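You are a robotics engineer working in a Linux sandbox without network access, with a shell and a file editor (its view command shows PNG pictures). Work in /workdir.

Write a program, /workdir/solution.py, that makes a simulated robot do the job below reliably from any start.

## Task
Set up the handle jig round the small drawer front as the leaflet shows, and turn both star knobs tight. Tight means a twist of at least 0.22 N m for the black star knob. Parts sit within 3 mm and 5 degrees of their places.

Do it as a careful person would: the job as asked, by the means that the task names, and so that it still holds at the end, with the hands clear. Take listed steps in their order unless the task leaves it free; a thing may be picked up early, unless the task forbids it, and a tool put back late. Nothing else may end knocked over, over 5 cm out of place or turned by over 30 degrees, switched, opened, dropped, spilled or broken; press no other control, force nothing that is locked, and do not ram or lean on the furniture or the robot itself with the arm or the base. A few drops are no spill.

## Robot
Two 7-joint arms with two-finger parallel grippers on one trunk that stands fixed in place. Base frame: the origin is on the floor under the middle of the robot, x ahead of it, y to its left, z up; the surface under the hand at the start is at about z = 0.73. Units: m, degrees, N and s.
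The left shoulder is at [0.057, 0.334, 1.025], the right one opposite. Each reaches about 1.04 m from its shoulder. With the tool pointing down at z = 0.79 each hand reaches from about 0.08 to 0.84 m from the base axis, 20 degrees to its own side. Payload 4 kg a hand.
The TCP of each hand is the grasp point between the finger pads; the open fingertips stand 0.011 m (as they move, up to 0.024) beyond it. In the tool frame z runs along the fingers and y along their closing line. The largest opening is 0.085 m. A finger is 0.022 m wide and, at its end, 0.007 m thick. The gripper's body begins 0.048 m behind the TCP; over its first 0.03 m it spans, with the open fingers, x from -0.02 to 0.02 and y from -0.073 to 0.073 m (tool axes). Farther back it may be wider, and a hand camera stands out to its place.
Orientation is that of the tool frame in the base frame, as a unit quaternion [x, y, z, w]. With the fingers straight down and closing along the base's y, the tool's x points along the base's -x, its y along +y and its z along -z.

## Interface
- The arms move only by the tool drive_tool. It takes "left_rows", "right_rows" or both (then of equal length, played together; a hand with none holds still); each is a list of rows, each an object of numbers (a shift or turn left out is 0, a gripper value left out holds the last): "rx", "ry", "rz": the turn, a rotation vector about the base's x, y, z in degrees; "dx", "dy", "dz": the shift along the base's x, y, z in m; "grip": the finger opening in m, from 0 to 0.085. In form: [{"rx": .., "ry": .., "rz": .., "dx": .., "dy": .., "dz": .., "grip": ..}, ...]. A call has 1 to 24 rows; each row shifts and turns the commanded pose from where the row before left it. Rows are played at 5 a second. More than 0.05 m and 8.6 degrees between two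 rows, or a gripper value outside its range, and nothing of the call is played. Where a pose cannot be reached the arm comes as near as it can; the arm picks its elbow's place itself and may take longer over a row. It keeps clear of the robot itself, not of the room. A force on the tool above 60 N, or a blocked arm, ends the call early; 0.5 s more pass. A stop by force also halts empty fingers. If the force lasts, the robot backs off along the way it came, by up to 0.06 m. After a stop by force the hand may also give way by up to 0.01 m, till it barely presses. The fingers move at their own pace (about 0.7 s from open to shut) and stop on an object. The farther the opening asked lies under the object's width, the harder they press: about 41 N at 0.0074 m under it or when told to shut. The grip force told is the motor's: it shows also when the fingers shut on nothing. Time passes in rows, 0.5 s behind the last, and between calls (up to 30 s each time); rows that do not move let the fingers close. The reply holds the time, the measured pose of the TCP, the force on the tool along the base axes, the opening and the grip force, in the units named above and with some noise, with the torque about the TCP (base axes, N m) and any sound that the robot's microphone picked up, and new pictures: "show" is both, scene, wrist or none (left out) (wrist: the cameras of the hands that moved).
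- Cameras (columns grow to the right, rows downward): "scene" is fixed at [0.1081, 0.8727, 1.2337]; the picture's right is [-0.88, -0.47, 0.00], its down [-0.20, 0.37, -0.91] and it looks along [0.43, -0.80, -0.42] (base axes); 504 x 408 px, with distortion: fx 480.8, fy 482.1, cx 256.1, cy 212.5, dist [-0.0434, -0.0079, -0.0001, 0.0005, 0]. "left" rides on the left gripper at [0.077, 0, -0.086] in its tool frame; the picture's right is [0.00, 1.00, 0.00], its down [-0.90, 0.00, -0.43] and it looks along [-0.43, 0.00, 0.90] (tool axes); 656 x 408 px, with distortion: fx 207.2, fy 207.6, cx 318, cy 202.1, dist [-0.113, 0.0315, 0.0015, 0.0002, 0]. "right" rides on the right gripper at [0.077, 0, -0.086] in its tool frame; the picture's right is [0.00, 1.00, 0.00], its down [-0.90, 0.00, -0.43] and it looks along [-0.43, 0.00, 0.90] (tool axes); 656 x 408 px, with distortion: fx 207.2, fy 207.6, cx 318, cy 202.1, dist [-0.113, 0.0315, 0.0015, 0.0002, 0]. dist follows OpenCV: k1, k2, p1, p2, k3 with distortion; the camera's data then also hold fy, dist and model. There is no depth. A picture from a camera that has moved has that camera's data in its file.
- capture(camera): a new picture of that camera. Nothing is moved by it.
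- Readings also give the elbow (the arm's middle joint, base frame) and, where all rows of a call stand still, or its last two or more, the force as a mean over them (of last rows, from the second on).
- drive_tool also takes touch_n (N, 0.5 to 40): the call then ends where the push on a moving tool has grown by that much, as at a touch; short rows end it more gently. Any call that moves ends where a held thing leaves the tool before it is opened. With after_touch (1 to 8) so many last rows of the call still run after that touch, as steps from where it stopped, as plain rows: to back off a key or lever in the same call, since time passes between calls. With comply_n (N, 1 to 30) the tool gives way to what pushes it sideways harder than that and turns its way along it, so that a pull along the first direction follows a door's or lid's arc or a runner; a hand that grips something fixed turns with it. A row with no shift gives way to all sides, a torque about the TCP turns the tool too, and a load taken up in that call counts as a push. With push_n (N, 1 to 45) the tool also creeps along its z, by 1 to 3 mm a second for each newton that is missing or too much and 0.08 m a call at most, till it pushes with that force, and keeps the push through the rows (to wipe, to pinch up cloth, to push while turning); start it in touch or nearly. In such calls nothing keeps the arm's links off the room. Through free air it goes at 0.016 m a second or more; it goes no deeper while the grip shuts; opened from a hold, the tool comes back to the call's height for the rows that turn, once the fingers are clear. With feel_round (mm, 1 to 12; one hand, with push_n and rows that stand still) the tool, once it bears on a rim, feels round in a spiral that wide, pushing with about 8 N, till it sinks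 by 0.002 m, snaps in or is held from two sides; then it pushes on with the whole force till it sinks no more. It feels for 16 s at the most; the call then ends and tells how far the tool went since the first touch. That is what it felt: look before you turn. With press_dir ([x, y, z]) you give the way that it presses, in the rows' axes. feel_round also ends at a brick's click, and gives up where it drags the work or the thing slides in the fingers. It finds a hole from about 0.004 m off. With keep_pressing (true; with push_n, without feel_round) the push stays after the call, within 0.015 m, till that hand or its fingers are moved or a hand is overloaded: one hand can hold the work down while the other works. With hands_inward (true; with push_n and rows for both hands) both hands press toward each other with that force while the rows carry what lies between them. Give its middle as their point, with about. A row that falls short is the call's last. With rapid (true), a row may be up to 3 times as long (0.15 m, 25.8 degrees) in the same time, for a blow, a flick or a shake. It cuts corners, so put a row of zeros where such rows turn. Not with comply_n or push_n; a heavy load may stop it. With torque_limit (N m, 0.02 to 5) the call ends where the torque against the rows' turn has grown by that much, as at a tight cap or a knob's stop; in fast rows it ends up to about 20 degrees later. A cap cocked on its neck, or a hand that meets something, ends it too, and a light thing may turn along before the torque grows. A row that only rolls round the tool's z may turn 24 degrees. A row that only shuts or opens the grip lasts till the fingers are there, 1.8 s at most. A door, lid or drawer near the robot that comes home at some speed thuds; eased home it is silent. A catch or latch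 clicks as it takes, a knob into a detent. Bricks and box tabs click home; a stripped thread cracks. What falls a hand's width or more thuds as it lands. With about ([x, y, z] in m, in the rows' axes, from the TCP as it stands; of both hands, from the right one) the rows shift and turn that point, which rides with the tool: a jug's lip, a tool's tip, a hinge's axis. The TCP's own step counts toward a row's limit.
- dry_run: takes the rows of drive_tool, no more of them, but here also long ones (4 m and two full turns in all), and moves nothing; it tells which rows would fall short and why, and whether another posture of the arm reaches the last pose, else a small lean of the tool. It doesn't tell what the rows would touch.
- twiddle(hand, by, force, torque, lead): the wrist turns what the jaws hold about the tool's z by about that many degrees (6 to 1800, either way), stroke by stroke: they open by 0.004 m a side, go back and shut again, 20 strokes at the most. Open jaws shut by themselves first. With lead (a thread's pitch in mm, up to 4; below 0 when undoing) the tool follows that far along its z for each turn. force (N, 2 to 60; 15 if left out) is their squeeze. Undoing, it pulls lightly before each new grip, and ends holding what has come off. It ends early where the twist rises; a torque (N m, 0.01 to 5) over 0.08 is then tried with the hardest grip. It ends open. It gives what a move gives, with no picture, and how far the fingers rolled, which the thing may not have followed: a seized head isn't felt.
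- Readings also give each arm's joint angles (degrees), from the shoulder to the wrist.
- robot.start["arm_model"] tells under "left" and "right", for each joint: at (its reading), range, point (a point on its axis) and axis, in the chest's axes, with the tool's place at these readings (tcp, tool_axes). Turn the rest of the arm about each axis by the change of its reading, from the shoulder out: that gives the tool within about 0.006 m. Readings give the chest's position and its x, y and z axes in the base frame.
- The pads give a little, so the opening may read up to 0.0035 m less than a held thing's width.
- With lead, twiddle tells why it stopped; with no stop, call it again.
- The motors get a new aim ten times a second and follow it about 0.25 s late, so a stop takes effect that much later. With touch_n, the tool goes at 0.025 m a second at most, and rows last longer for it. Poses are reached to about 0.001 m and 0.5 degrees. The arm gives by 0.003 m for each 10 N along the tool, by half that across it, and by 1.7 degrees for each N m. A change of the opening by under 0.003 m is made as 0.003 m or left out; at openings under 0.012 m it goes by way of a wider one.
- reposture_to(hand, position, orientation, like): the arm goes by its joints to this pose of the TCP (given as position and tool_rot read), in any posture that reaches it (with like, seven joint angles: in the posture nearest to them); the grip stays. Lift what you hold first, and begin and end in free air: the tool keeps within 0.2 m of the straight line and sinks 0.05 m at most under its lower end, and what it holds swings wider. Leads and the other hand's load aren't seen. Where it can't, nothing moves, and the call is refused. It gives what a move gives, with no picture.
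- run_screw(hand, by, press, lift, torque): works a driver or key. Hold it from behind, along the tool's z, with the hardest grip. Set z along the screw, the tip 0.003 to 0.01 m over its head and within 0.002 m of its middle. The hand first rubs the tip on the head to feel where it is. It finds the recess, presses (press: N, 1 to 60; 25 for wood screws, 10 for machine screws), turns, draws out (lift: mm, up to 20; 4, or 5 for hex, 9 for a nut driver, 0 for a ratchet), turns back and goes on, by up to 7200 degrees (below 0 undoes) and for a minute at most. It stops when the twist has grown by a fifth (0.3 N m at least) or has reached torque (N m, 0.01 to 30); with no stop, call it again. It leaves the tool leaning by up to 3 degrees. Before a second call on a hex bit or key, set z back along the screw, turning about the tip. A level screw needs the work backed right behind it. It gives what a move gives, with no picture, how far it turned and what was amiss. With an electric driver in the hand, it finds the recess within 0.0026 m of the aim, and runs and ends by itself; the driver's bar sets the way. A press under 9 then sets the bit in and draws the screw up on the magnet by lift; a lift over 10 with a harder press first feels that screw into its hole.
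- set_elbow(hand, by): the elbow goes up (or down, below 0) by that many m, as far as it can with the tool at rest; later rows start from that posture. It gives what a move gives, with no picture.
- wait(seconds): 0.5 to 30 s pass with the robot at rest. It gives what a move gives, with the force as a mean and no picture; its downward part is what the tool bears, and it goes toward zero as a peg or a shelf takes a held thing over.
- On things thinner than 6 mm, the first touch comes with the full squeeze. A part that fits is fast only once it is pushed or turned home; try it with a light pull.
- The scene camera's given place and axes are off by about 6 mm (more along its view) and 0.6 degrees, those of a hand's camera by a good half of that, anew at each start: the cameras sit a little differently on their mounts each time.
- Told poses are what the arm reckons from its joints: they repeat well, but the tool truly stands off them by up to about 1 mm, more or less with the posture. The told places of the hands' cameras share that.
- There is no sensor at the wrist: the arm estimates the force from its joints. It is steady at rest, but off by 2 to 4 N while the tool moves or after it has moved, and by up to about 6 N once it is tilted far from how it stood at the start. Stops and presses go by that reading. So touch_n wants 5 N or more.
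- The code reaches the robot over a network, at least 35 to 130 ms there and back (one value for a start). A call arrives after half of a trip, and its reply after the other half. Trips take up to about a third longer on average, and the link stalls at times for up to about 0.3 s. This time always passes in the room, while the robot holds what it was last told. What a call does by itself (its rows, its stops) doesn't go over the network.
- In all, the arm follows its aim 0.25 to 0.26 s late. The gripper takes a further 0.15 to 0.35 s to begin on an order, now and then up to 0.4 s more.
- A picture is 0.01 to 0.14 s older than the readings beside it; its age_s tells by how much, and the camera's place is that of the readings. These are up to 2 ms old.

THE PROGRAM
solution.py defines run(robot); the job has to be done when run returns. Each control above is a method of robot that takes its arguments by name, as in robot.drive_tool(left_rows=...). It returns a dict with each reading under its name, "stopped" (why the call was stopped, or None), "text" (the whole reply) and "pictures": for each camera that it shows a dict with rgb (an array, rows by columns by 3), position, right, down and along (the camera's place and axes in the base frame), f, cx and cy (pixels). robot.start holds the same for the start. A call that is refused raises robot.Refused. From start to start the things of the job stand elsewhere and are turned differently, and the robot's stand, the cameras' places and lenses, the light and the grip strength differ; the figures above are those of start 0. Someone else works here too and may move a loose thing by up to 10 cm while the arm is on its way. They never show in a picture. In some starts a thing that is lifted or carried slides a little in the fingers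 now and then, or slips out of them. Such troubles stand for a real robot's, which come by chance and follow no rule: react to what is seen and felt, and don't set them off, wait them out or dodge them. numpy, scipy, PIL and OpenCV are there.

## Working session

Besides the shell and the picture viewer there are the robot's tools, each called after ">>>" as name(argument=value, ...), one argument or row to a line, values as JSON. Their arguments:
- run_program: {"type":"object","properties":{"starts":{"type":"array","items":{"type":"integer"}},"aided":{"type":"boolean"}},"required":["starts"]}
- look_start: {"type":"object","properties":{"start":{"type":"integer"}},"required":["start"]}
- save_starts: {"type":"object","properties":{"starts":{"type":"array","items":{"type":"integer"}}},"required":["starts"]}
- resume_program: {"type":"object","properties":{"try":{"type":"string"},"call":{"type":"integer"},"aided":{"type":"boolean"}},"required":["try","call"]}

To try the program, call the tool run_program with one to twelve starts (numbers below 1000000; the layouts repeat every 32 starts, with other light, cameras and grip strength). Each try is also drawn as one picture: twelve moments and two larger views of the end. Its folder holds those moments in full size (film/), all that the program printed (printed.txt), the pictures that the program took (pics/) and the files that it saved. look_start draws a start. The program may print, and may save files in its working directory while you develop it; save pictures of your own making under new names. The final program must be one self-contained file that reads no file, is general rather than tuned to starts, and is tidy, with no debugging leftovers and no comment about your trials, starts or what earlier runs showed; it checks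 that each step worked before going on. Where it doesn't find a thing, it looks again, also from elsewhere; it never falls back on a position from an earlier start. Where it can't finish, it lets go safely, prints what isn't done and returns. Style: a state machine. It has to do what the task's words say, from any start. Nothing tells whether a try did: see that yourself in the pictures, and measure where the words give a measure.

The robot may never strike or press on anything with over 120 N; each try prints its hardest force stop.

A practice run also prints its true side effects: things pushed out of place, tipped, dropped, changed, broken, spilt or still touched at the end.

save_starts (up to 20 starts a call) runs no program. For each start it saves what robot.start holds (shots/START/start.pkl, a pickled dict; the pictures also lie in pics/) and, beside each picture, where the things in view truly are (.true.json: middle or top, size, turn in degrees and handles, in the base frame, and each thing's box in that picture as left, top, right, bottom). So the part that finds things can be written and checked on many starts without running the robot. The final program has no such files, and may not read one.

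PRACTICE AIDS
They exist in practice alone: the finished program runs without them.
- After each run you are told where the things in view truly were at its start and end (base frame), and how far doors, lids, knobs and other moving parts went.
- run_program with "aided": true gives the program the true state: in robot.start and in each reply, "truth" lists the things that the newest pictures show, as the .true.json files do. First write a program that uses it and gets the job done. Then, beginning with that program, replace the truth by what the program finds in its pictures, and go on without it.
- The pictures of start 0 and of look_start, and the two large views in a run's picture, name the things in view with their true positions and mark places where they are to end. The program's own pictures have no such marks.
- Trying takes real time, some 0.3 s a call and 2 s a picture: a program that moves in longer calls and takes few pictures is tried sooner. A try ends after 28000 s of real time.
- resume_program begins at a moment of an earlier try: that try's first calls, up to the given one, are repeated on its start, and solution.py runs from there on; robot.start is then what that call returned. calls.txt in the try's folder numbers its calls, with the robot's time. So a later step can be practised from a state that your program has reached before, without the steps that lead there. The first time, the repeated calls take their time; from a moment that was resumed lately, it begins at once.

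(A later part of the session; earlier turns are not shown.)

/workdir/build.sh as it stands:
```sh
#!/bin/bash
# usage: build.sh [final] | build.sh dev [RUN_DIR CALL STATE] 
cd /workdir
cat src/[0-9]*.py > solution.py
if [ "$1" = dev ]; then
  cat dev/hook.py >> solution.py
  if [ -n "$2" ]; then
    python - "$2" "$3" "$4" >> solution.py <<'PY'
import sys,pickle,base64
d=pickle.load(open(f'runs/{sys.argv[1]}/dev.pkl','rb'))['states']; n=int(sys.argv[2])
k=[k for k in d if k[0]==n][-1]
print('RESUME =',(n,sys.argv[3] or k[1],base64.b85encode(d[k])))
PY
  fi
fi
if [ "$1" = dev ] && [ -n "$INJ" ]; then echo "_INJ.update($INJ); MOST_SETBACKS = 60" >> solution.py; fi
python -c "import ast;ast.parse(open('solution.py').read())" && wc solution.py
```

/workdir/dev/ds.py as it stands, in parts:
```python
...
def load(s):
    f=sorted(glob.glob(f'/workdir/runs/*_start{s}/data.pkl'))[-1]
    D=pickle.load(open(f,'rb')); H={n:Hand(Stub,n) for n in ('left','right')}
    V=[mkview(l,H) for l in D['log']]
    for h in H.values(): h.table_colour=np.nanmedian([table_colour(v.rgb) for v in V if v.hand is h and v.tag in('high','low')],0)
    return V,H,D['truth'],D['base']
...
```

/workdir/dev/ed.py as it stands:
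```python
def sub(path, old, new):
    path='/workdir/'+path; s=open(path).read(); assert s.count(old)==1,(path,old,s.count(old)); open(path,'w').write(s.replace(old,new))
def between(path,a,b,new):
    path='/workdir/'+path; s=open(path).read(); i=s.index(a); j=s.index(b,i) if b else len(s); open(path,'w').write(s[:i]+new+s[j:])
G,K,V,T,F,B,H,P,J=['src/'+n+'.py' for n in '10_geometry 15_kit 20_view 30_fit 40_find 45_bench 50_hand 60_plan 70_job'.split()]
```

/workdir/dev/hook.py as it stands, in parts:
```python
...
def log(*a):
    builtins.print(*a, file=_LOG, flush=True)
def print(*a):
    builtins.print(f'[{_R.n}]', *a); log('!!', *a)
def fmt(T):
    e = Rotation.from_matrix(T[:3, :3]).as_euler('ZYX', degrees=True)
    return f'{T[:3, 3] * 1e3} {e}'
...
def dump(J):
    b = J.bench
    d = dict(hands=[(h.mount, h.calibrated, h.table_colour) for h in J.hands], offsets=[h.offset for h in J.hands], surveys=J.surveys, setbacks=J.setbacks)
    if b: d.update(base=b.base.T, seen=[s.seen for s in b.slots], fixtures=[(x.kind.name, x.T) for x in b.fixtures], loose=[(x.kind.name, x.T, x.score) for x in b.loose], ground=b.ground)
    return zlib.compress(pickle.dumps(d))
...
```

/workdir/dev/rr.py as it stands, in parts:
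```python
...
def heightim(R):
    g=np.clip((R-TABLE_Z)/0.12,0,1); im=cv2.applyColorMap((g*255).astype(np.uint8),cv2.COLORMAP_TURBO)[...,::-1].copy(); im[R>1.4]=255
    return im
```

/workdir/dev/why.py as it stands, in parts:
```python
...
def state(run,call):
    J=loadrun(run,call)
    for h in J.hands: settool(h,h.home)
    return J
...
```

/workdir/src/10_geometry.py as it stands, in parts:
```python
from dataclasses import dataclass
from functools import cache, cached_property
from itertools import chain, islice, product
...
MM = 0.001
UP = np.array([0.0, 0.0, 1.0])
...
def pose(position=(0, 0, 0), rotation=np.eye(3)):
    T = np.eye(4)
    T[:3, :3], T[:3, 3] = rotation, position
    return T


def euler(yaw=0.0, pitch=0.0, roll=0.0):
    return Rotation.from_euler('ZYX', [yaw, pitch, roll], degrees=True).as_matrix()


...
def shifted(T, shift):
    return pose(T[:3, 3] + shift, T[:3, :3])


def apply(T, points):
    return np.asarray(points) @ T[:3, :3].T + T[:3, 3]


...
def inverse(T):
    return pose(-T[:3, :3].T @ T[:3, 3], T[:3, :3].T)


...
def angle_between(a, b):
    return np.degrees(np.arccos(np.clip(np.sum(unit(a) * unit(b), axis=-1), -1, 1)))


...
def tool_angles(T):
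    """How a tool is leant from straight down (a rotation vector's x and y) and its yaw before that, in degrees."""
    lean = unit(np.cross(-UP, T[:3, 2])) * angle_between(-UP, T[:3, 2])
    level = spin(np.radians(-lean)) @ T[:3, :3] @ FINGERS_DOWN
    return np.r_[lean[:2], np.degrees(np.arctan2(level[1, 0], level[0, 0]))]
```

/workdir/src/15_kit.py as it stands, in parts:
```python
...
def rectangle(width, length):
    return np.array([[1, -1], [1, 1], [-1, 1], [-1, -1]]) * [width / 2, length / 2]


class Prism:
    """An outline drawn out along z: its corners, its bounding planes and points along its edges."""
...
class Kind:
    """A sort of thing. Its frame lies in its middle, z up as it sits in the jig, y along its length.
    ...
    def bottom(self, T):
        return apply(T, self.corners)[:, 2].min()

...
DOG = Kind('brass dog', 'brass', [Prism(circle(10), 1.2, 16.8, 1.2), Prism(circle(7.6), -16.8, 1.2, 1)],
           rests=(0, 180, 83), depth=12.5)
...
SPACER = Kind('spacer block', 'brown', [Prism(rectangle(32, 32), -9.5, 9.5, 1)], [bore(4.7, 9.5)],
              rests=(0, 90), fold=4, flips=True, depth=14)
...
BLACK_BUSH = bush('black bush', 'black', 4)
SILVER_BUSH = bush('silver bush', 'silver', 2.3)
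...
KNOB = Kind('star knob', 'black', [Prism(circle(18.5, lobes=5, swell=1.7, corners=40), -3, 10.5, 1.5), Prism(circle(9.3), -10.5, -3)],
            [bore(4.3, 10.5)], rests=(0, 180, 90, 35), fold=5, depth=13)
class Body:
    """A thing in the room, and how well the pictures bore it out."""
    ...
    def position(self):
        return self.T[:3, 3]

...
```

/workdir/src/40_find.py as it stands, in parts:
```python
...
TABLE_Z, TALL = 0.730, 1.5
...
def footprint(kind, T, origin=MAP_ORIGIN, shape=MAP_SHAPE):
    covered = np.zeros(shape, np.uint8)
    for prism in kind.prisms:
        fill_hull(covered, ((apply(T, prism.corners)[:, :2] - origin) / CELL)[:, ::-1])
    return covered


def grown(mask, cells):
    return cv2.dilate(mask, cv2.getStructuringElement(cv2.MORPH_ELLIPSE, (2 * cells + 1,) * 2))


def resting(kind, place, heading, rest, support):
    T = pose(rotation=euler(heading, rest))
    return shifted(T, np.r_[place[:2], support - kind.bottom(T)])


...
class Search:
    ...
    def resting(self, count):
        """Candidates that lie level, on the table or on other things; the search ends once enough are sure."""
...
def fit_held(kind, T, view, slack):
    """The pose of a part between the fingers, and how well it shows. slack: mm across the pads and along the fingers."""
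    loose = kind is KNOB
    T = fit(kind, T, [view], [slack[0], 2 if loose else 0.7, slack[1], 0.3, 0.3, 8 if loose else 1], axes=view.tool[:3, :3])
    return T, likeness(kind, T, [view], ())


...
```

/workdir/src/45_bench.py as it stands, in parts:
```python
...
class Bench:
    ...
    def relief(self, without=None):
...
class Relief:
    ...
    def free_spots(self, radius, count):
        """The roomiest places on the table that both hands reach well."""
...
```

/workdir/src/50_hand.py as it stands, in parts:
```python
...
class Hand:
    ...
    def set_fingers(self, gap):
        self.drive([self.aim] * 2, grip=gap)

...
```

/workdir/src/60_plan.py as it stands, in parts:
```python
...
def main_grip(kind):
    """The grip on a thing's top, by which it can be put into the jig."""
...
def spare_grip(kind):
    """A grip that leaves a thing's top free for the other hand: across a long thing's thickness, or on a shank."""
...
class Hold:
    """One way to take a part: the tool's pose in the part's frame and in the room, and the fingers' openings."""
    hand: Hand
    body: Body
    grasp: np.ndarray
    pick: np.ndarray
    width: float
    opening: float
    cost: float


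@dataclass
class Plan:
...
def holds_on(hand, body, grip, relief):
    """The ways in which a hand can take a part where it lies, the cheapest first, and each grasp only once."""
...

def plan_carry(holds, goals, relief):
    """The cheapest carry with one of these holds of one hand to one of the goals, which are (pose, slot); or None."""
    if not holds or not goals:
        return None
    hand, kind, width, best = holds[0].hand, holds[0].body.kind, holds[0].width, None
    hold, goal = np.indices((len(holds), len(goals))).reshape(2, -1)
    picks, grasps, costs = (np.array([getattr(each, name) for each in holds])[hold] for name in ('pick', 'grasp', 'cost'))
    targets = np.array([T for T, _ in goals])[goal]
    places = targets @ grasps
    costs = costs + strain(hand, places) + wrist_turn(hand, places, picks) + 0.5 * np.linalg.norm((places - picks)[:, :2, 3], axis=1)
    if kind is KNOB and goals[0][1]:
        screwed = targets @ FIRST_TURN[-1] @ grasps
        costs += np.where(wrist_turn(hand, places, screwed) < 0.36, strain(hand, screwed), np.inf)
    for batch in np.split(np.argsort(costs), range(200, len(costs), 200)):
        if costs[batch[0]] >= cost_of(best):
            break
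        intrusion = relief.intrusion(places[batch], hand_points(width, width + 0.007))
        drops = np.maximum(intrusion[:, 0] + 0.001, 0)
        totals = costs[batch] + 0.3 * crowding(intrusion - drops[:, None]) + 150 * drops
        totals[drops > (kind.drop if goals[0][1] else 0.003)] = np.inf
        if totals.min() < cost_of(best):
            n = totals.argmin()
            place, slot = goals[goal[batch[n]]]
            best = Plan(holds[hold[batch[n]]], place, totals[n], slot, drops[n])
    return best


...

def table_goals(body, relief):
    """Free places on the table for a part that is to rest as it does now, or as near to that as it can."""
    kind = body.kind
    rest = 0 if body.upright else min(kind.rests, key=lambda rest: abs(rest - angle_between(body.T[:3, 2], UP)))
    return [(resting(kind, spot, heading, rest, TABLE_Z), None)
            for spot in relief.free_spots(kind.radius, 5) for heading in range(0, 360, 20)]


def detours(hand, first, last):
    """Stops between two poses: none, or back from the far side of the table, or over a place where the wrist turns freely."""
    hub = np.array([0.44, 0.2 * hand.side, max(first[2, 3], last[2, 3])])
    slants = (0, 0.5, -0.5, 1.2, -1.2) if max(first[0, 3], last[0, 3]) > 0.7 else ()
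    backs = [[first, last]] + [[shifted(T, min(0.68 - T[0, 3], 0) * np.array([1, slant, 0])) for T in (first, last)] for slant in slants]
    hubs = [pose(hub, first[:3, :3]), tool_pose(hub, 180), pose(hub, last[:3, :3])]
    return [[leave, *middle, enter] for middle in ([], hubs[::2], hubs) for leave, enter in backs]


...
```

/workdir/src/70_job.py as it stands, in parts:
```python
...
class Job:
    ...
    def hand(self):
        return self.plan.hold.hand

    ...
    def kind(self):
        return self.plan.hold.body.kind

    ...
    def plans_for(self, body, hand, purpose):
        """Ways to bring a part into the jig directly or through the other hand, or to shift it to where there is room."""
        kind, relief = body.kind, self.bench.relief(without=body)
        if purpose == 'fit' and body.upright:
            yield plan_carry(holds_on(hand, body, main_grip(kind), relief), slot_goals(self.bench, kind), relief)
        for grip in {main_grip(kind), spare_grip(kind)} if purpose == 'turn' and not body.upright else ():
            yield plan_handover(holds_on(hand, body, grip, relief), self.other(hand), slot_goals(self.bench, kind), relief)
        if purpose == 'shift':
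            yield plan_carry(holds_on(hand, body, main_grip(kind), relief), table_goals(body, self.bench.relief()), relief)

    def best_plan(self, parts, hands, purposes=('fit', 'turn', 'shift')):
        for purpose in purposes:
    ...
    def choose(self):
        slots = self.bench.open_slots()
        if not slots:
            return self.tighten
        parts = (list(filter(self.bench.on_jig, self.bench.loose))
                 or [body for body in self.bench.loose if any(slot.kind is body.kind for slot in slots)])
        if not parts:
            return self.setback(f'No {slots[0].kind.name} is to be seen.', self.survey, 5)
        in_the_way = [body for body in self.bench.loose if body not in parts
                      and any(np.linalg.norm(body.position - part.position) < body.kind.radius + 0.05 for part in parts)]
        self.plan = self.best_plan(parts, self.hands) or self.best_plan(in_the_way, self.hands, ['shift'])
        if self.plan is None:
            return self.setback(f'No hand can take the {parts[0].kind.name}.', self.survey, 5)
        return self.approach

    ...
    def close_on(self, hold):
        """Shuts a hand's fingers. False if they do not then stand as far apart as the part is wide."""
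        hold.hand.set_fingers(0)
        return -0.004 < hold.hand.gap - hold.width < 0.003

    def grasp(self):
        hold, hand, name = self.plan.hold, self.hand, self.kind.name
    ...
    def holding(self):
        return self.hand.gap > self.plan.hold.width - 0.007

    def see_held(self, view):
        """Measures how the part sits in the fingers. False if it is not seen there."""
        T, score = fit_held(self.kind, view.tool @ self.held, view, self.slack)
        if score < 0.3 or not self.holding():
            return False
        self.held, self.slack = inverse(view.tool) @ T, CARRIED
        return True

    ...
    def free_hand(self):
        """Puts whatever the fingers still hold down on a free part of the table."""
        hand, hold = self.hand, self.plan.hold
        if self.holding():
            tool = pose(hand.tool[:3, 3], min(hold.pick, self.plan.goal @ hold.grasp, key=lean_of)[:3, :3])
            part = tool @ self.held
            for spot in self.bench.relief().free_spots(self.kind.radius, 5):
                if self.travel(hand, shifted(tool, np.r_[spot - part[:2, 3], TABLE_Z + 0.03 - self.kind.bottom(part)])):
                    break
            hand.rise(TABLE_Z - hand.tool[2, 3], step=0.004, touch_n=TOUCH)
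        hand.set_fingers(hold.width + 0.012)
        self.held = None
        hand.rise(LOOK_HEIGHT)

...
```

```bash
cd /workdir && for r in 017_start6 018_start16 018_start17 021_start11 021_start20 021_start22 021_start23 021_start25 021_start29 021_start30; do python - $r <<'E'
import sys,re
L=open(f'runs/{sys.argv[1]}/log.txt').read().split('\n')
i=next(n for n,l in enumerate(L) if 'not where they' in l)
print('##',sys.argv[1], [l for l in L[:i] if l.startswith('==')][-1])
print('  was', [l for l in L[:i] if 'plan ' in l][-1][:110].strip())
k='spacer' if 'spacer' in L[i] else 'brass dog'
j=next(n for n in range(i,len(L)) if L[n].startswith('== choose'))
first=next(n for n in range(len(L)) if L[n].startswith('== choose'))
f=lambda a,b:[re.sub(r'\s+',' ',l.replace(k,'').replace('block','')).strip() for l in L[a:b] if l.startswith('     '+k)]
print('  1st',f(0,first)); print('  2nd',f(i,j))
E
done
```

```text
## 017_start6 == approach @126 140s
  was plan left brass dog cost 0.43 pick [663.  316.3 775. ] [ 7.4  1.  98. ] open 20/36 goal [627.5 -94.2 752.9]
  1st ['0.74 [715.9 330.5 746.8] [ 5.6 -0. 0. ]', '0.72 [662.6 318.6 746.8] [ 9.7 -0. 0. ]', '0.71 [397.1 162.6 746.8] [2.4 0. 0. ]', '0.70 [454.4 22. 746.8] [4.8 0. 0. ]']
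  2nd ['0.70 [715.9 330.3 746.8] [-5.9 -0. 0. ]', '0.66 [592.6 315.5 746.8] [12.7 0. -0. ]']
## 018_start16 == approach @106 164s
  was plan left brass dog cost 1.17 pick [811.1 407.9 775.5] [ -6.5 -13.5 154.4] open 20/36 goal [628.4 115.3 753
  1st ['0.77 [586.4 423.7 746.8] [-4.6 -0. 0. ]', '0.70 [812.2 407.4 746.8] [-1. -0. 0.]', '0.64 [487.3 291.6 746.8] [-0. -0. -0.]', '0.48 [709.1 482.5 763.5] [-130.3 35.3 161.6]']
  2nd ['0.76 [857.9 429.9 746.8] [ 4.8 -0. 0. ]', '0.61 [487.2 291.6 746.8] [-3.2 -0. -0. ]', '0.56 [863.9 435.5 739.8] [44.7 83. -0.3]']
## 018_start17 == approach @212 195s
  was plan right brass dog cost 0.16 pick [343.4  80.3 775.2] [  0.   0. -27.] open 20/36 goal [628.    6.1 752.9
  1st ['0.70 [392.4 102.6 746.8] [11.1 0. -0. ]', '0.67 [343.1 79.7 746.8] [-0.6 0. -0. ]', '0.67 [413.1 408.6 746.8] [10.6 0. 0. ]', '0.67 [463.4 416. 746.8] [17.9 -0. 0. ]']
  2nd ['0.72 [323.9 144.5 746.8] [-6.1 0. -0. ]', '0.68 [413.4 408.4 746.8] [-0.7 -0. 0. ]', '0.67 [463.6 415.7 746.8] [10.8 -0. 0. ]']
## 021_start11 == approach @99 203s
  was plan left brass dog cost 0.09 pick [475.8  56.6 775.2] [-0.   0.  53.6] open 20/36 goal [627.8 114.8 753.3]
  1st ['0.75 [410.5 121.1 746.8] [3.3 0. 0. ]', '0.74 [311.1 263.8 746.8] [-1.9 0. 0. ]', '0.70 [728. 415.8 746.8] [ 2.2 -0. 0. ]', '0.69 [475.8 56.6 746.8] [-2.6 0. -0. ]']
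  2nd ['0.78 [728. 415.9 746.8] [-0.9 -0. 0. ]', '0.78 [410.3 121.1 746.8] [6.2 0. 0. ]', '0.74 [311.1 263.5 746.8] [ 9.7 0. -0. ]', '0.71 [451.7 111.2 746.8] [-16.7 0. -0. ]']
## 021_start20 == approach @339 524s
  was plan right spacer block cost 3.34 pick [ 834.3 -330.5  757.8] [  26.7  -13.7 -117.2] open 32/48 goal [589.8
  1st ['0.78 [ 736.5 -182.5 739.5] [25.7 -0. -0. ]', '0.72 [ 836.4 -326. 739.5] [62.9 0. -0. ]']
  2nd ['0.71 [ 904.9 -295.5 739.5] [57.9 -0. -0. ]']
## 021_start22 == approach @284 480s
  was plan left brass dog cost 2.49 pick [887.6 336.2 775.7] [   2.3  -22.4 -174. ] open 20/36 goal [590.1 -85.4
  1st ['0.71 [697.4 378.9 746.8] [20.8 -0. 0. ]', '0.69 [443. 355.3 746.8] [-12.8 0. 0. ]', '0.69 [515.6 363.4 746.8] [-7.6 0. 0. ]', '0.67 [895.6 336.7 746.8] [14. -0. -0.]']
  2nd ['0.74 [949.4 373.2 746.8] [13.5 -0. 0. ]']
## 021_start23 == approach @121 225s
  was plan left brass dog cost 0.60 pick [709.4 383.6 775. ] [ 7.4 -1.3 79.8] open 20/36 goal [628.9 -45.4 754.1]
  1st ['0.73 [660.5 209.2 746.8] [ 3. -0. 0.]', '0.69 [709.8 385.9 746.8] [ 4.9 -0. 0. ]', '0.67 [607.7 343.8 746.8] [-15.2 -0. 0. ]', '0.66 [477.8 79.8 746.8] [-3. 0. 0.]']
  2nd ['0.72 [660.2 208.8 746.8] [-0.4 -0. 0. ]', '0.66 [608. 343.7 746.8] [ 0.3 -0. -0. ]', '0.61 [798.4 394.7 739.8] [-172.1 83. -1. ]']
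## 021_start25 == approach @102 192s
  was plan left brass dog cost 0.33 pick [469.  284.  775.2] [  0.   0. 175.] open 20/36 goal [628.4  65.7 753. ]
  1st ['0.77 [339.4 327.2 746.8] [-21.9 0. 0. ]', '0.76 [732.7 350.4 746.8] [-9.2 -0. 0. ]', '0.76 [748.3 183.6 746.8] [ 3.6 -0. 0. ]', '0.73 [469. 284. 746.8] [7.8 0. 0. ]']
  2nd ['0.79 [339.2 327.1 746.8] [-11.4 0. 0. ]', '0.76 [442.2 242.1 746.8] [-22.5 -0. -0. ]', '0.74 [748.6 183.8 746.8] [-19. -0. 0.]', '0.69 [732.9 350.4 746.8] [-7.4 -0. -0. ]']
## 021_start29 == approach @132 273s
  was plan left brass dog cost 0.40 pick [350.3 168.3 775. ] [  7.3   1.7 102.9] open 20/36 goal [627.2   6.  753
  1st ['0.69 [675.8 227.6 746.8] [ 3.4 -0. 0. ]', '0.68 [349.5 170.2 746.8] [-3.4 0. 0. ]', '0.66 [670.5 395.2 746.8] [-5.8 0. 0. ]', '0.62 [458. 112.6 746.8] [17.3 0. -0. ]']
  2nd ['0.67 [422. 140.8 746.8] [-5.8 0. 0. ]', '0.67 [670.5 395.6 746.8] [-5.9 -0. 0. ]']
## 021_start30 == approach @99 209s
  was plan left brass dog cost 0.10 pick [461.9 103.4 775.2] [-0.   0.  48.8] open 20/36 goal [629.2 113.8 753.6]
  1st ['0.71 [787.8 154.9 746.8] [-14.1 -0. -0. ]', '0.69 [510.6 227.5 746.8] [-2.1 0. 0. ]', '0.68 [461.9 103.4 746.8] [-3.7 0. -0. ]', '0.66 [504.7 177.9 746.8] [16.2 0. 0. ]']
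  2nd ['0.70 [788. 154.9 746.8] [10.1 -0. -0. ]', '0.70 [436.3 185.4 746.8] [-4. 0. -0.]', '0.67 [510.8 227.1 746.8] [18.1 0. 0. ]', '0.65 [504.8 177.8 746.8] [-2.4 0. 0. ]']
```

```bash
cd /workdir && python - <<'E'
exec(open('dev/ed.py').read())
sub(G,"from dataclasses import dataclass\n","from dataclasses import dataclass, replace\n")
sub(P,'''    opening: float
    cost: float

''','''    opening: float
    cost: float
    rough: bool = False

''')
sub(P,'''def plan_carry(holds''','''def rough_holds(hand, body, relief):
    """Holds across a small part from any side, however it lies: good enough to fetch it out into the open."""
    holds = []
    for bearing in range(0, 180, 15):
        frame = pose(rotation=euler(bearing))
        corners = apply(inverse(frame) @ body.T, body.kind.corners)
        width, length, height = np.ptp(corners, axis=0) / MM
        box = Kind('box', None, [Prism(rectangle(width, length), -height / 2, height / 2)], fold=1, depth=min(height - 1, 14))
        box = Body(box, frame @ pose((corners.min(axis=0) + corners.max(axis=0)) / 2))
        holds += holds_on(hand, box, main_grip(box.kind), relief)[:1]
    return [replace(hold, body=body, grasp=inverse(body.T) @ hold.pick, rough=True) for hold in holds]


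def plan_carry(holds''')
E
cat dev/ds.py | head -20
cat > dev/movesim.py <<'E'
exec(open('/workdir/dev/why.py').read())
rng=np.random.default_rng(int(sys.argv[1])); runs=sorted(r.split('/')[-2] for r in glob.glob('/workdir/runs/021*/dev.pkl')+glob.glob('/workdir/runs/01[78]*/dev.pkl'))
out=[]
for trial in range(int(sys.argv[2])):
    run=runs[rng.integers(len(runs))]; D=pickle.load(open(f'/workdir/runs/{run}/dev.pkl','rb')); call=[k[0] for k in D['states'] if k[1]=='choose'][0]
    J=state(run,call); b=J.bench
    small=[x for x in b.loose if not x.kind.long and x.kind in (DOG,SPACER,KNOB,SILVER_BUSH,BLACK_BUSH) and x.kind.bottom(x.T)<TABLE_Z+.002]
    body=small[rng.integers(len(small))]; kind=body.kind; b.loose.remove(body)
    last=[x for x in b.slots if x.kind is kind][0]
    for x in b.slots:
        if x.step<last.step:
            x.seen=x.local
            for y in [y for y in b.loose if y.kind is x.kind][:1]: b.loose.remove(y)
    R=b.relief().maps[0]; rest=0 if rng.random()<0.7 else kind.rests[rng.integers(len(kind.rests))]; p0=body.position[:2].copy()
    for _ in range(100):
        a=rng.uniform(0,6.28); body.T=resting(kind,p0+rng.uniform(.05,.1)*np.array([np.cos(a),np.sin(a)]),rng.uniform(0,360),rest,TABLE_Z)
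        if R[::2,::2][grown(footprint(kind,body.T),1)>0].max()<TABLE_Z+.001 and body.position[0]>0.29: break
    else: continue
    b.loose.append(body); t0=time.time(); rel=b.relief(without=body)
    ok=any(holds_on(h,body,g,rel) for h in J.hands for g in ([main_grip(kind)] if body.upright else [main_grip(kind),spare_grip(kind)]))
    if ok: print('ok',flush=True); continue
    rough=[len(rough_holds(h,body,rel)) for h in J.hands]
    near=[x.kind.name for x in b.loose if x is not body and np.linalg.norm(x.position-body.position)<x.kind.radius+.05]
    print('NO',run,kind.name,rest,(body.position*1e3).astype(int)[:2],'rough',rough,near,f'{time.time()-t0:.0f}s',flush=True)
    out.append((run,call,kind.name,body.T,p0)); pickle.dump(out,open(f'/tmp/move{sys.argv[1]}.pkl','wb'))
E
./build.sh; (timeout 500 python dev/movesim.py 1 250 > /tmp/m1.txt 2>&1 & timeout 500 python dev/movesim.py 2 250 > /tmp/m2.txt 2>&1; wait); grep -c ok /tmp/m?.txt; grep -hv '^ok' /tmp/m?.txt | head -60
```

```text
import sys,glob,pickle,os,time
sys.path.insert(0,'/workdir/dev')
for f in sorted(glob.glob('/workdir/src/[0-9]*.py')): exec(compile(open(f).read(),f,'exec'))
from cam import save
from sheet import sheet
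np.set_printoptions(precision=4,suppress=True,linewidth=200)
class Stub:
    start={'left_position':[0,0,0],'left_tool_rot':[0,1,0,0],'right_position':[0,0,0],'right_tool_rot':[0,1,0,0],'left_finger_gap':.085,'right_finger_gap':.085}
def mkview(l,H):
    p=dict(l['pic']); p['rgb']=cv2.imdecode(p['rgb'],1)
    v=View(p,H[l['hand']],l['tool'],l['gap']); v.tag=l['tag']; v.truth=l['truth']; return v
def load(s):
    f=sorted(glob.glob(f'/workdir/runs/*_start{s}/data.pkl'))[-1]
    D=pickle.load(open(f,'rb')); H={n:Hand(Stub,n) for n in ('left','right')}
    V=[mkview(l,H) for l in D['log']]
    for h in H.values(): h.table_colour=np.nanmedian([table_colour(v.rgb) for v in V if v.hand is h and v.tag in('high','low')],0)
    return V,H,D['truth'],D['base']
STARTS=sorted({int(f.split('start')[1].split('/')[0]) for f in glob.glob('/workdir/runs/*/data.pkl')})
def crop(v,P,r=40,s=4):
    u=v.project(np.array(P,float)); M=np.array([[s,0,-s*(u[0]-r)],[0,s,-s*(u[1]-r)]],float)
 1797 11414 92563 solution.py
/tmp/m1.txt:248
/tmp/m2.txt:245
NO 018_start10 spacer block 0 [ 885 -182] rough [0, 1] [] 4s
NO 021_start21 brass dog 83 [897 237] rough [6, 0] [] 4s
NO 021_start20 silver bush 0 [669 438] rough [0, 0] [] 9s
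NO 017_start8 spacer block 90 [ 928 -310] rough [0, 3] [] 4s
NO 021_start20 silver bush 0 [659 436] rough [0, 0] [] 8s
NO 017_start8 spacer block 90 [ 894 -342] rough [0, 6] [] 4s
NO 021_start24 star knob 90 [ 763 -389] rough [0, 10] [] 5s
```

```bash
cd /workdir && cat > /tmp/t.py <<'E'
exec(open('/workdir/dev/why.py').read())
for run,call,kind in (('021_start23',261,DOG),('021_start20',449,SPACER),('021_start20',449,SILVER_BUSH)):
    J=state(run,call); b=J.bench
    for body in [x for x in b.loose if x.kind is kind]:
        rel=b.relief(without=body)
        for h in J.hands:
            H=rough_holds(h,body,rel)
            print(run,kind.name,fmt(body.T),h.name,len(holds_on(h,body,main_grip(kind),rel)),len(holds_on(h,body,spare_grip(kind),rel)),[(round(x.cost,1),round(x.width*1e3),tool_angles(x.pick).round()) for x in sorted(H,key=lambda x:x.cost)[:2]])
E
python /tmp/t.py; ls runs/021_start20/film runs/021_start20 | head -30
```

```text
021_start23 brass dog [798.4 394.7 739.8] [-172.1   83.    -1. ] left 0 0 [(np.float64(0.3), 35, array([ -4.,  -6., 150.])), (np.float64(0.5), 30, array([ -2.,  -7., 165.]))]
021_start23 brass dog [798.4 394.7 739.8] [-172.1   83.    -1. ] right 0 0 []
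021_start20 spacer block [ 904.9 -295.5  739.5] [57.9 -0.  -0. ] left 0 0 []
021_start20 spacer block [ 904.9 -295.5  739.5] [57.9 -0.  -0. ] right 0 0 [(np.float64(4.2), 38, array([  27.,  -27., -135.])), (np.float64(10.8), 43, array([  30.,  -52., -150.]))]
021_start20 silver bush [570.7 303.6 741.5] [-0. -0. -0.] left 162 0 [(np.float64(0.3), 20, array([ 0., -0., 90.])), (np.float64(0.7), 20, array([ 0., -0., 75.]))]
021_start20 silver bush [570.7 303.6 741.5] [-0. -0. -0.] right 0 0 []
021_start20 silver bush [678.3 352.5 740.2] [-160.4   89.9  -90. ] left 158 0 [(np.float64(0.9), 24, array([15., -0., 90.])), (np.float64(2.8), 27, array([22., -6., 75.]))]
021_start20 silver bush [678.3 352.5 740.2] [-160.4   89.9  -90. ] right 0 0 [(np.float64(6.6), 27, array([  51.,  -14., -105.])), (np.float64(8.9), 28, array([  32.,  -19., -120.]))]
runs/021_start20:
calls.txt
dev.pkl
film
film.png
log.txt
pics
printed.txt
solution.py

runs/021_start20/film:
00_0s.png
01_37s.png
02_74s.png
03_113s.png
04_161s.png
05_254s.png
06_316s.png
07_441s.png
08_610s.png
09_756s.png
10_886s.png
11_986s.png
```

```bash
cd /workdir && python - <<'E'
exec(open('dev/ed.py').read())
between(P,'def table_goals','def detours','''def nearest_rest(body):
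    """The way of lying still that is nearest to how a part is turned now."""
    tilt = 0 if body.upright else angle_between(body.T[:3, 2], UP)
    return euler(0, min(body.kind.rests, key=lambda rest: abs(rest - tilt)))


def table_goals(kind, attitude, relief):
    """Free places on the table for a part in that attitude, at any heading."""
    turned = [pose(rotation=euler(heading) @ attitude) for heading in range(0, 360, 20)]
    return [(shifted(T, np.r_[spot, TABLE_Z - kind.bottom(T)]), None) for spot in relief.free_spots(kind.radius, 5) for T in turned]


''')
sub(P,'''    return [replace(hold, body=body, grasp=inverse(body.T) @ hold.pick, rough=True) for hold in holds]''','''    return [replace(hold, body=body, grasp=inverse(body.T) @ hold.pick, rough=True) for hold in holds]''')
sub(J,'''            yield plan_carry(holds_on(hand, body, main_grip(kind), relief), table_goals(body, self.bench.relief()), relief)

    def best_plan(self, parts, hands, purposes=('fit', 'turn', 'shift')):''','''            yield plan_carry(holds_on(hand, body, main_grip(kind), relief), table_goals(kind, nearest_rest(body), self.bench.relief()), relief)
        if purpose == 'fetch out' and not kind.long:
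            yield plan_carry(rough_holds(hand, body, relief), table_goals(kind, body.T[:3, :3], self.bench.relief()), relief)

    def best_plan(self, parts, hands, purposes=('fit', 'turn', 'shift', 'fetch out')):''')
sub(J,'''self.best_plan(in_the_way, self.hands, ['shift'])''','''self.best_plan(in_the_way, self.hands, ('shift', 'fetch out'))''')
sub(J,'''        hold.hand.set_fingers(0)
''','''        hold.hand.set_fingers(0)
        if hold.rough:
            hold.width = float(np.clip(hold.hand.gap, 0.012, hold.width))
''')
sub(J,'''        T, score = fit_held(self.kind, view.tool @ self.held, view, self.slack)
''','''        if self.plan.hold.rough:
            return self.holding()
        T, score = fit_held(self.kind, view.tool @ self.held, view, self.slack)
''')
sub(J,'''        if self.holding():
            tool = pose(''','''        if hand.gap > 0.006:
            tool = pose(''')
E
cat > dev/movelong.py <<'E'
exec(open('/workdir/dev/why.py').read())
rng=np.random.default_rng(int(sys.argv[1])); runs=sorted(r.split('/')[-2] for r in glob.glob('/workdir/runs/021*/dev.pkl')+glob.glob('/workdir/runs/01[78]*/dev.pkl'))
for trial in range(int(sys.argv[2])):
    run=runs[rng.integers(len(runs))]; D=pickle.load(open(f'/workdir/runs/{run}/dev.pkl','rb')); call=[k[0] for k in D['states'] if k[1]=='choose'][0]
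    J=state(run,call); b=J.bench
    small=[x for x in b.loose if x.kind.long]
    body=small[rng.integers(len(small))]; kind=body.kind; b.loose.remove(body)
    last=[x for x in b.slots if x.kind is kind][0]
    for x in b.slots:
        if x.step<last.step:
            x.seen=x.local
            for y in [y for y in b.loose if y.kind is x.kind][:1]: b.loose.remove(y)
    R=b.relief().maps[0]; T0=body.T.copy(); yaw=np.degrees(np.arctan2(T0[1,0],T0[0,0]))
    for _ in range(100):
        a=rng.uniform(0,6.28); body.T=resting(kind,T0[:2,3]+rng.uniform(.05,.1)*np.array([np.cos(a),np.sin(a)]),yaw+rng.uniform(-20,20),0,TABLE_Z)
        if R[::2,::2][grown(footprint(kind,body.T),2)>0].max()<TABLE_Z+.001 and body.position[0]>0.29: break
    else: print('noplace',kind.name); continue
    b.loose.append(body); t0=time.time()
    p=J.best_plan([body],J.hands)
    if p: print('ok',kind.name,'fit' if p.slot else 'shift',flush=True); continue
    near=[x.kind.name for x in b.loose if x is not body and np.linalg.norm(x.position-body.position)<x.kind.radius+.05]
    print('NO',run,kind.name,fmt(body.T),near,f'{time.time()-t0:.0f}s',flush=True)
E
./build.sh; (timeout 500 python dev/movelong.py 1 150 > /tmp/m1.txt 2>&1 & timeout 500 python dev/movelong.py 2 150 > /tmp/m2.txt 2>&1; wait); cat /tmp/m?.txt | grep -v NO | sort | uniq -c; grep -h '^NO' /tmp/m?.txt | head -40
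```

```text
 1807 11466 93116 solution.py
      2 noplace fence
     13 noplace guide bar
    101 ok drawer front fit
     80 ok fence fit
     71 ok guide bar fit
NO 017_start9 guide bar [753.  -71.8 736. ] [-0.7  0.   0. ] [] 2s
NO 018_start13 guide bar [756.3 102.2 736. ] [5.5 0.  0. ] [] 2s
NO 021_start25 guide bar [773.6  95.  736. ] [-8.1  0.   0. ] [] 1s
NO 021_start11 fence [ 881.5 -268.2  745.5] [178.   0.   0.] [] 1s
NO 018_start15 guide bar [774.3   8.6 736. ] [-9.3  0.   0. ] [] 2s
NO 021_start11 guide bar [758.6 -29.6 736. ] [-3.7  0.   0. ] [] 2s
NO 018_start19 guide bar [786.9  80.  736. ] [-1.1  0.   0. ] [] 1s
NO 021_start25 guide bar [762.3  77.7 736. ] [-12.4   0.    0. ] [] 2s
NO 021_start29 guide bar [758.8 111.4 736. ] [-6.9  0.   0. ] [] 2s
NO 018_start10 guide bar [742.2 117.1 736. ] [-1.1  0.   0. ] [] 3s
NO 018_start13 guide bar [775.6 -13.3 736. ] [0.8 0.  0. ] [] 1s
NO 021_start16 guide bar [728.2  -2.2 736. ] [-4.8  0.   0. ] [] 3s
NO 018_start13 guide bar [760.3 102.6 736. ] [4.8 0.  0. ] [] 2s
NO 021_start22 guide bar [777.    9.1 736. ] [-2.8  0.   0. ] [] 1s
NO 017_start5 guide bar [752.4 113.4 736. ] [3.8 0.  0. ] [] 2s
NO 017_start7 guide bar [764.4 -75.4 736. ] [-8.5  0.   0. ] [] 2s
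NO 017_start6 guide bar [755.9  19.6 736. ] [6. 0. 0.] [] 2s
NO 021_start29 guide bar [757.6 101.5 736. ] [-4.7  0.   0. ] [] 2s
NO 017_start3 guide bar [777.6 123.4 736. ] [-4.9  0.   0. ] [] 2s
NO 021_start24 guide bar [749.6 -56.3 736. ] [5.2 0.  0. ] [] 2s
NO 021_start26 guide bar [780.5 108.1 736. ] [-9.7  0.   0. ] [] 1s
NO 021_start26 guide bar [756.5 -31.3 736. ] [-3.8  0.   0. ] [] 1s
NO 017_start5 guide bar [765.2  10.9 736. ] [5.1 0.  0. ] [] 2s
NO 021_start24 guide bar [761.6 -91.4 736. ] [0.7 0.  0. ] [] 2s
NO 021_start11 guide bar [747.6 -32.7 736. ] [0.7 0.  0. ] [] 2s
NO 021_start29 guide bar [761.8  24.6 736. ] [4.3 0.  0. ] [] 1s
NO 021_start23 guide bar [784.8  45.6 736. ] [5.6 0.  0. ] [] 1s
NO 017_start5 guide bar [751.8 -14.6 736. ] [3.2 0.  0. ] [] 1s
NO 018_start17 guide bar [770.8  91.5 736. ] [-10.7   0.    0. ] [] 2s
NO 017_start7 guide bar [776.2 -49.4 736. ] [-2.  0.  0.] [] 1s
NO 018_start15 guide bar [771.  -84.9 736. ] [-2.5  0.   0. ] [] 2s
NO 018_start10 guide bar [759.9 105.3 736. ] [4.8 0.  0. ] [] 2s
NO 018_start17 guide bar [778.6  79.5 736. ] [-8.  0.  0.] [] 1s
```

View /workdir/start0/pics/000_scene.png

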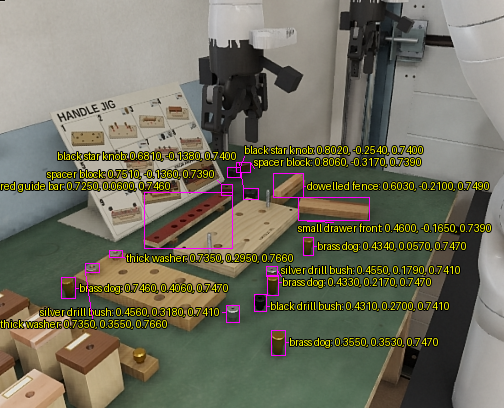

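```bash
cd /workdir && for r in 021_start11 021_start21 021_start25 021_start29 017_start5 018_start10; do echo $r; grep -E '^     (base|rack|guide bar|drawer front|fence )' runs/$r/log.txt | head -6 | sed 's/  */ /g' | tr '\n' ';'; echo; done; python - <<'E'
exec(open('/workdir/dev/why.py').read())
J=state('021_start25',101); im=heightim(J.bench.relief().maps[0]); cv2.imwrite('/workdir/v/o.png',cv2.resize(im[::-1,::-1,::-1],None,fx=.6,fy=.6))
E
```

```text
021_start11
 base 0.83 [589.3 60.3 742.6] [ 0. 0.1 -0.1]; rack 0.74 [629.3 325.7 742. ] [90. 0. 0.]; fence stand 0.67 [ 602. -209.4 739.2] [0. 2.6 0.1]; guide bar 0.68 [724.6 60.8 746.2] [-0.1 -0. -0. ]; drawer front 0.79 [ 447.4 -160.6 739. ] [74.8 0. -0. ]; fence 0.81 [ 858.4 -206.2 745.5] [160.3 0. 0. ];
021_start21
 base 0.84 [590.5 -40. 742.2] [ 0. -0. -0.1]; rack 0.76 [630.5 225.3 742. ] [90. 0. -0.]; fence stand 0.69 [ 603.5 -310.1 739.4] [-0.2 2.6 0.2]; guide bar 0.67 [725.6 -39.6 746. ] [-0.1 -0. -0. ]; drawer front 0.82 [ 389. -332.2 739. ] [94.8 0. -0. ]; fence 0.76 [378.7 -97.1 745.5] [141. -0. -0.];
021_start25
 base 0.84 [590. 11.2 742.3] [ 0. 0. -0.]; rack 0.65 [629.2 276.7 742. ] [89.9 -0. -0. ]; fence stand 0.70 [ 602.4 -258.7 739.8] [-0.2 2.8 0.4]; guide bar 0.66 [724.9 11.5 746.5] [-0. -0. -0.]; drawer front 0.75 [ 372.3 -243.9 739. ] [158.2 0. -0. ]; fence 0.82 [ 640.6 -388.2 745.5] [121.4 0. 0. ];
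021_start29
 base 0.82 [588.7 60.4 742.5] [ 0. 0. -0.]; rack 0.77 [628.6 325.4 742. ] [90.1 -0. 0. ]; fence stand 0.70 [ 600.9 -209.4 738.5] [-0.1 0. 0. ]; guide bar 0.65 [724. 60.7 746. ] [-0.1 -0. -0. ]; drawer front 0.79 [ 539.2 -192.2 739. ] [ 0.8 -0. -0. ]; fence 0.83 [ 675.9 -199.9 745.5] [167. 0. 0.];
017_start5
 base 0.83 [588.4 61.2 742.2] [-0.4 0.1 -0.1]; rack 0.80 [629.5 326.1 742. ] [90. -0. 0.]; fence stand 0.74 [ 599.9 -207.4 741.7] [-0. 0. 0.]; guide bar 0.58 [724.5 61.4 745.5] [-0.4 -0. 0. ]; drawer front 0.76 [ 431.4 -186.9 739. ] [58.5 0. 0. ]; fence 0.84 [ 647.7 -304. 745.5] [ 4.9 0. -0. ];
018_start10
 base 0.82 [590.6 59.5 742.6] [ 0. -0.1 -0. ]; rack 0.79 [630.8 324.9 742. ] [89.9 -0. 0. ]; fence stand 0.73 [ 603. -209.9 739.2] [-0.2 2.3 0.1]; guide bar 0.67 [721.9 56.3 746.1] [ 0.3 -0. -0. ]; drawer front 0.76 [ 467.2 -247.1 739. ] [10.1 -0. -0. ]; fence 0.81 [ 716.5 -326.7 745.5] [79.5 0. 0. ];Traceback (most recent call last):
  File "<stdin>", line 2, in <module>
AttributeError: 'NoneType' object has no attribute 'relief'
```

View /workdir/v/o.png

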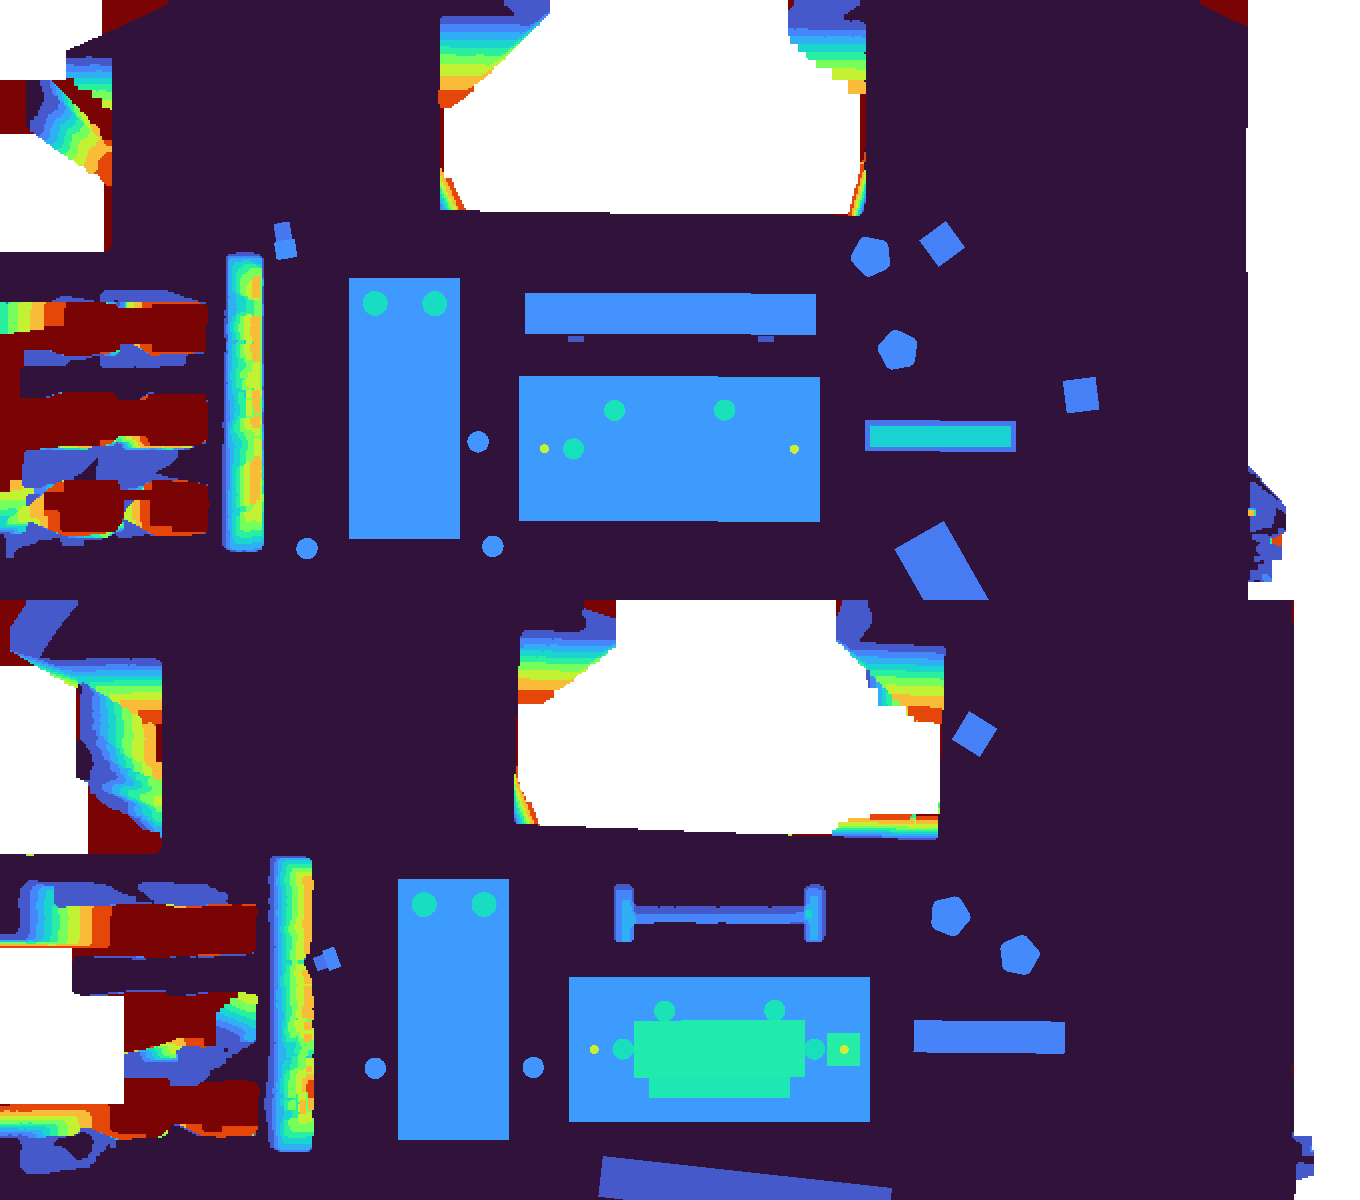

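```bash
cd /workdir && ./build.sh dev
```

```text
 1918 12310 99984 solution.py
```

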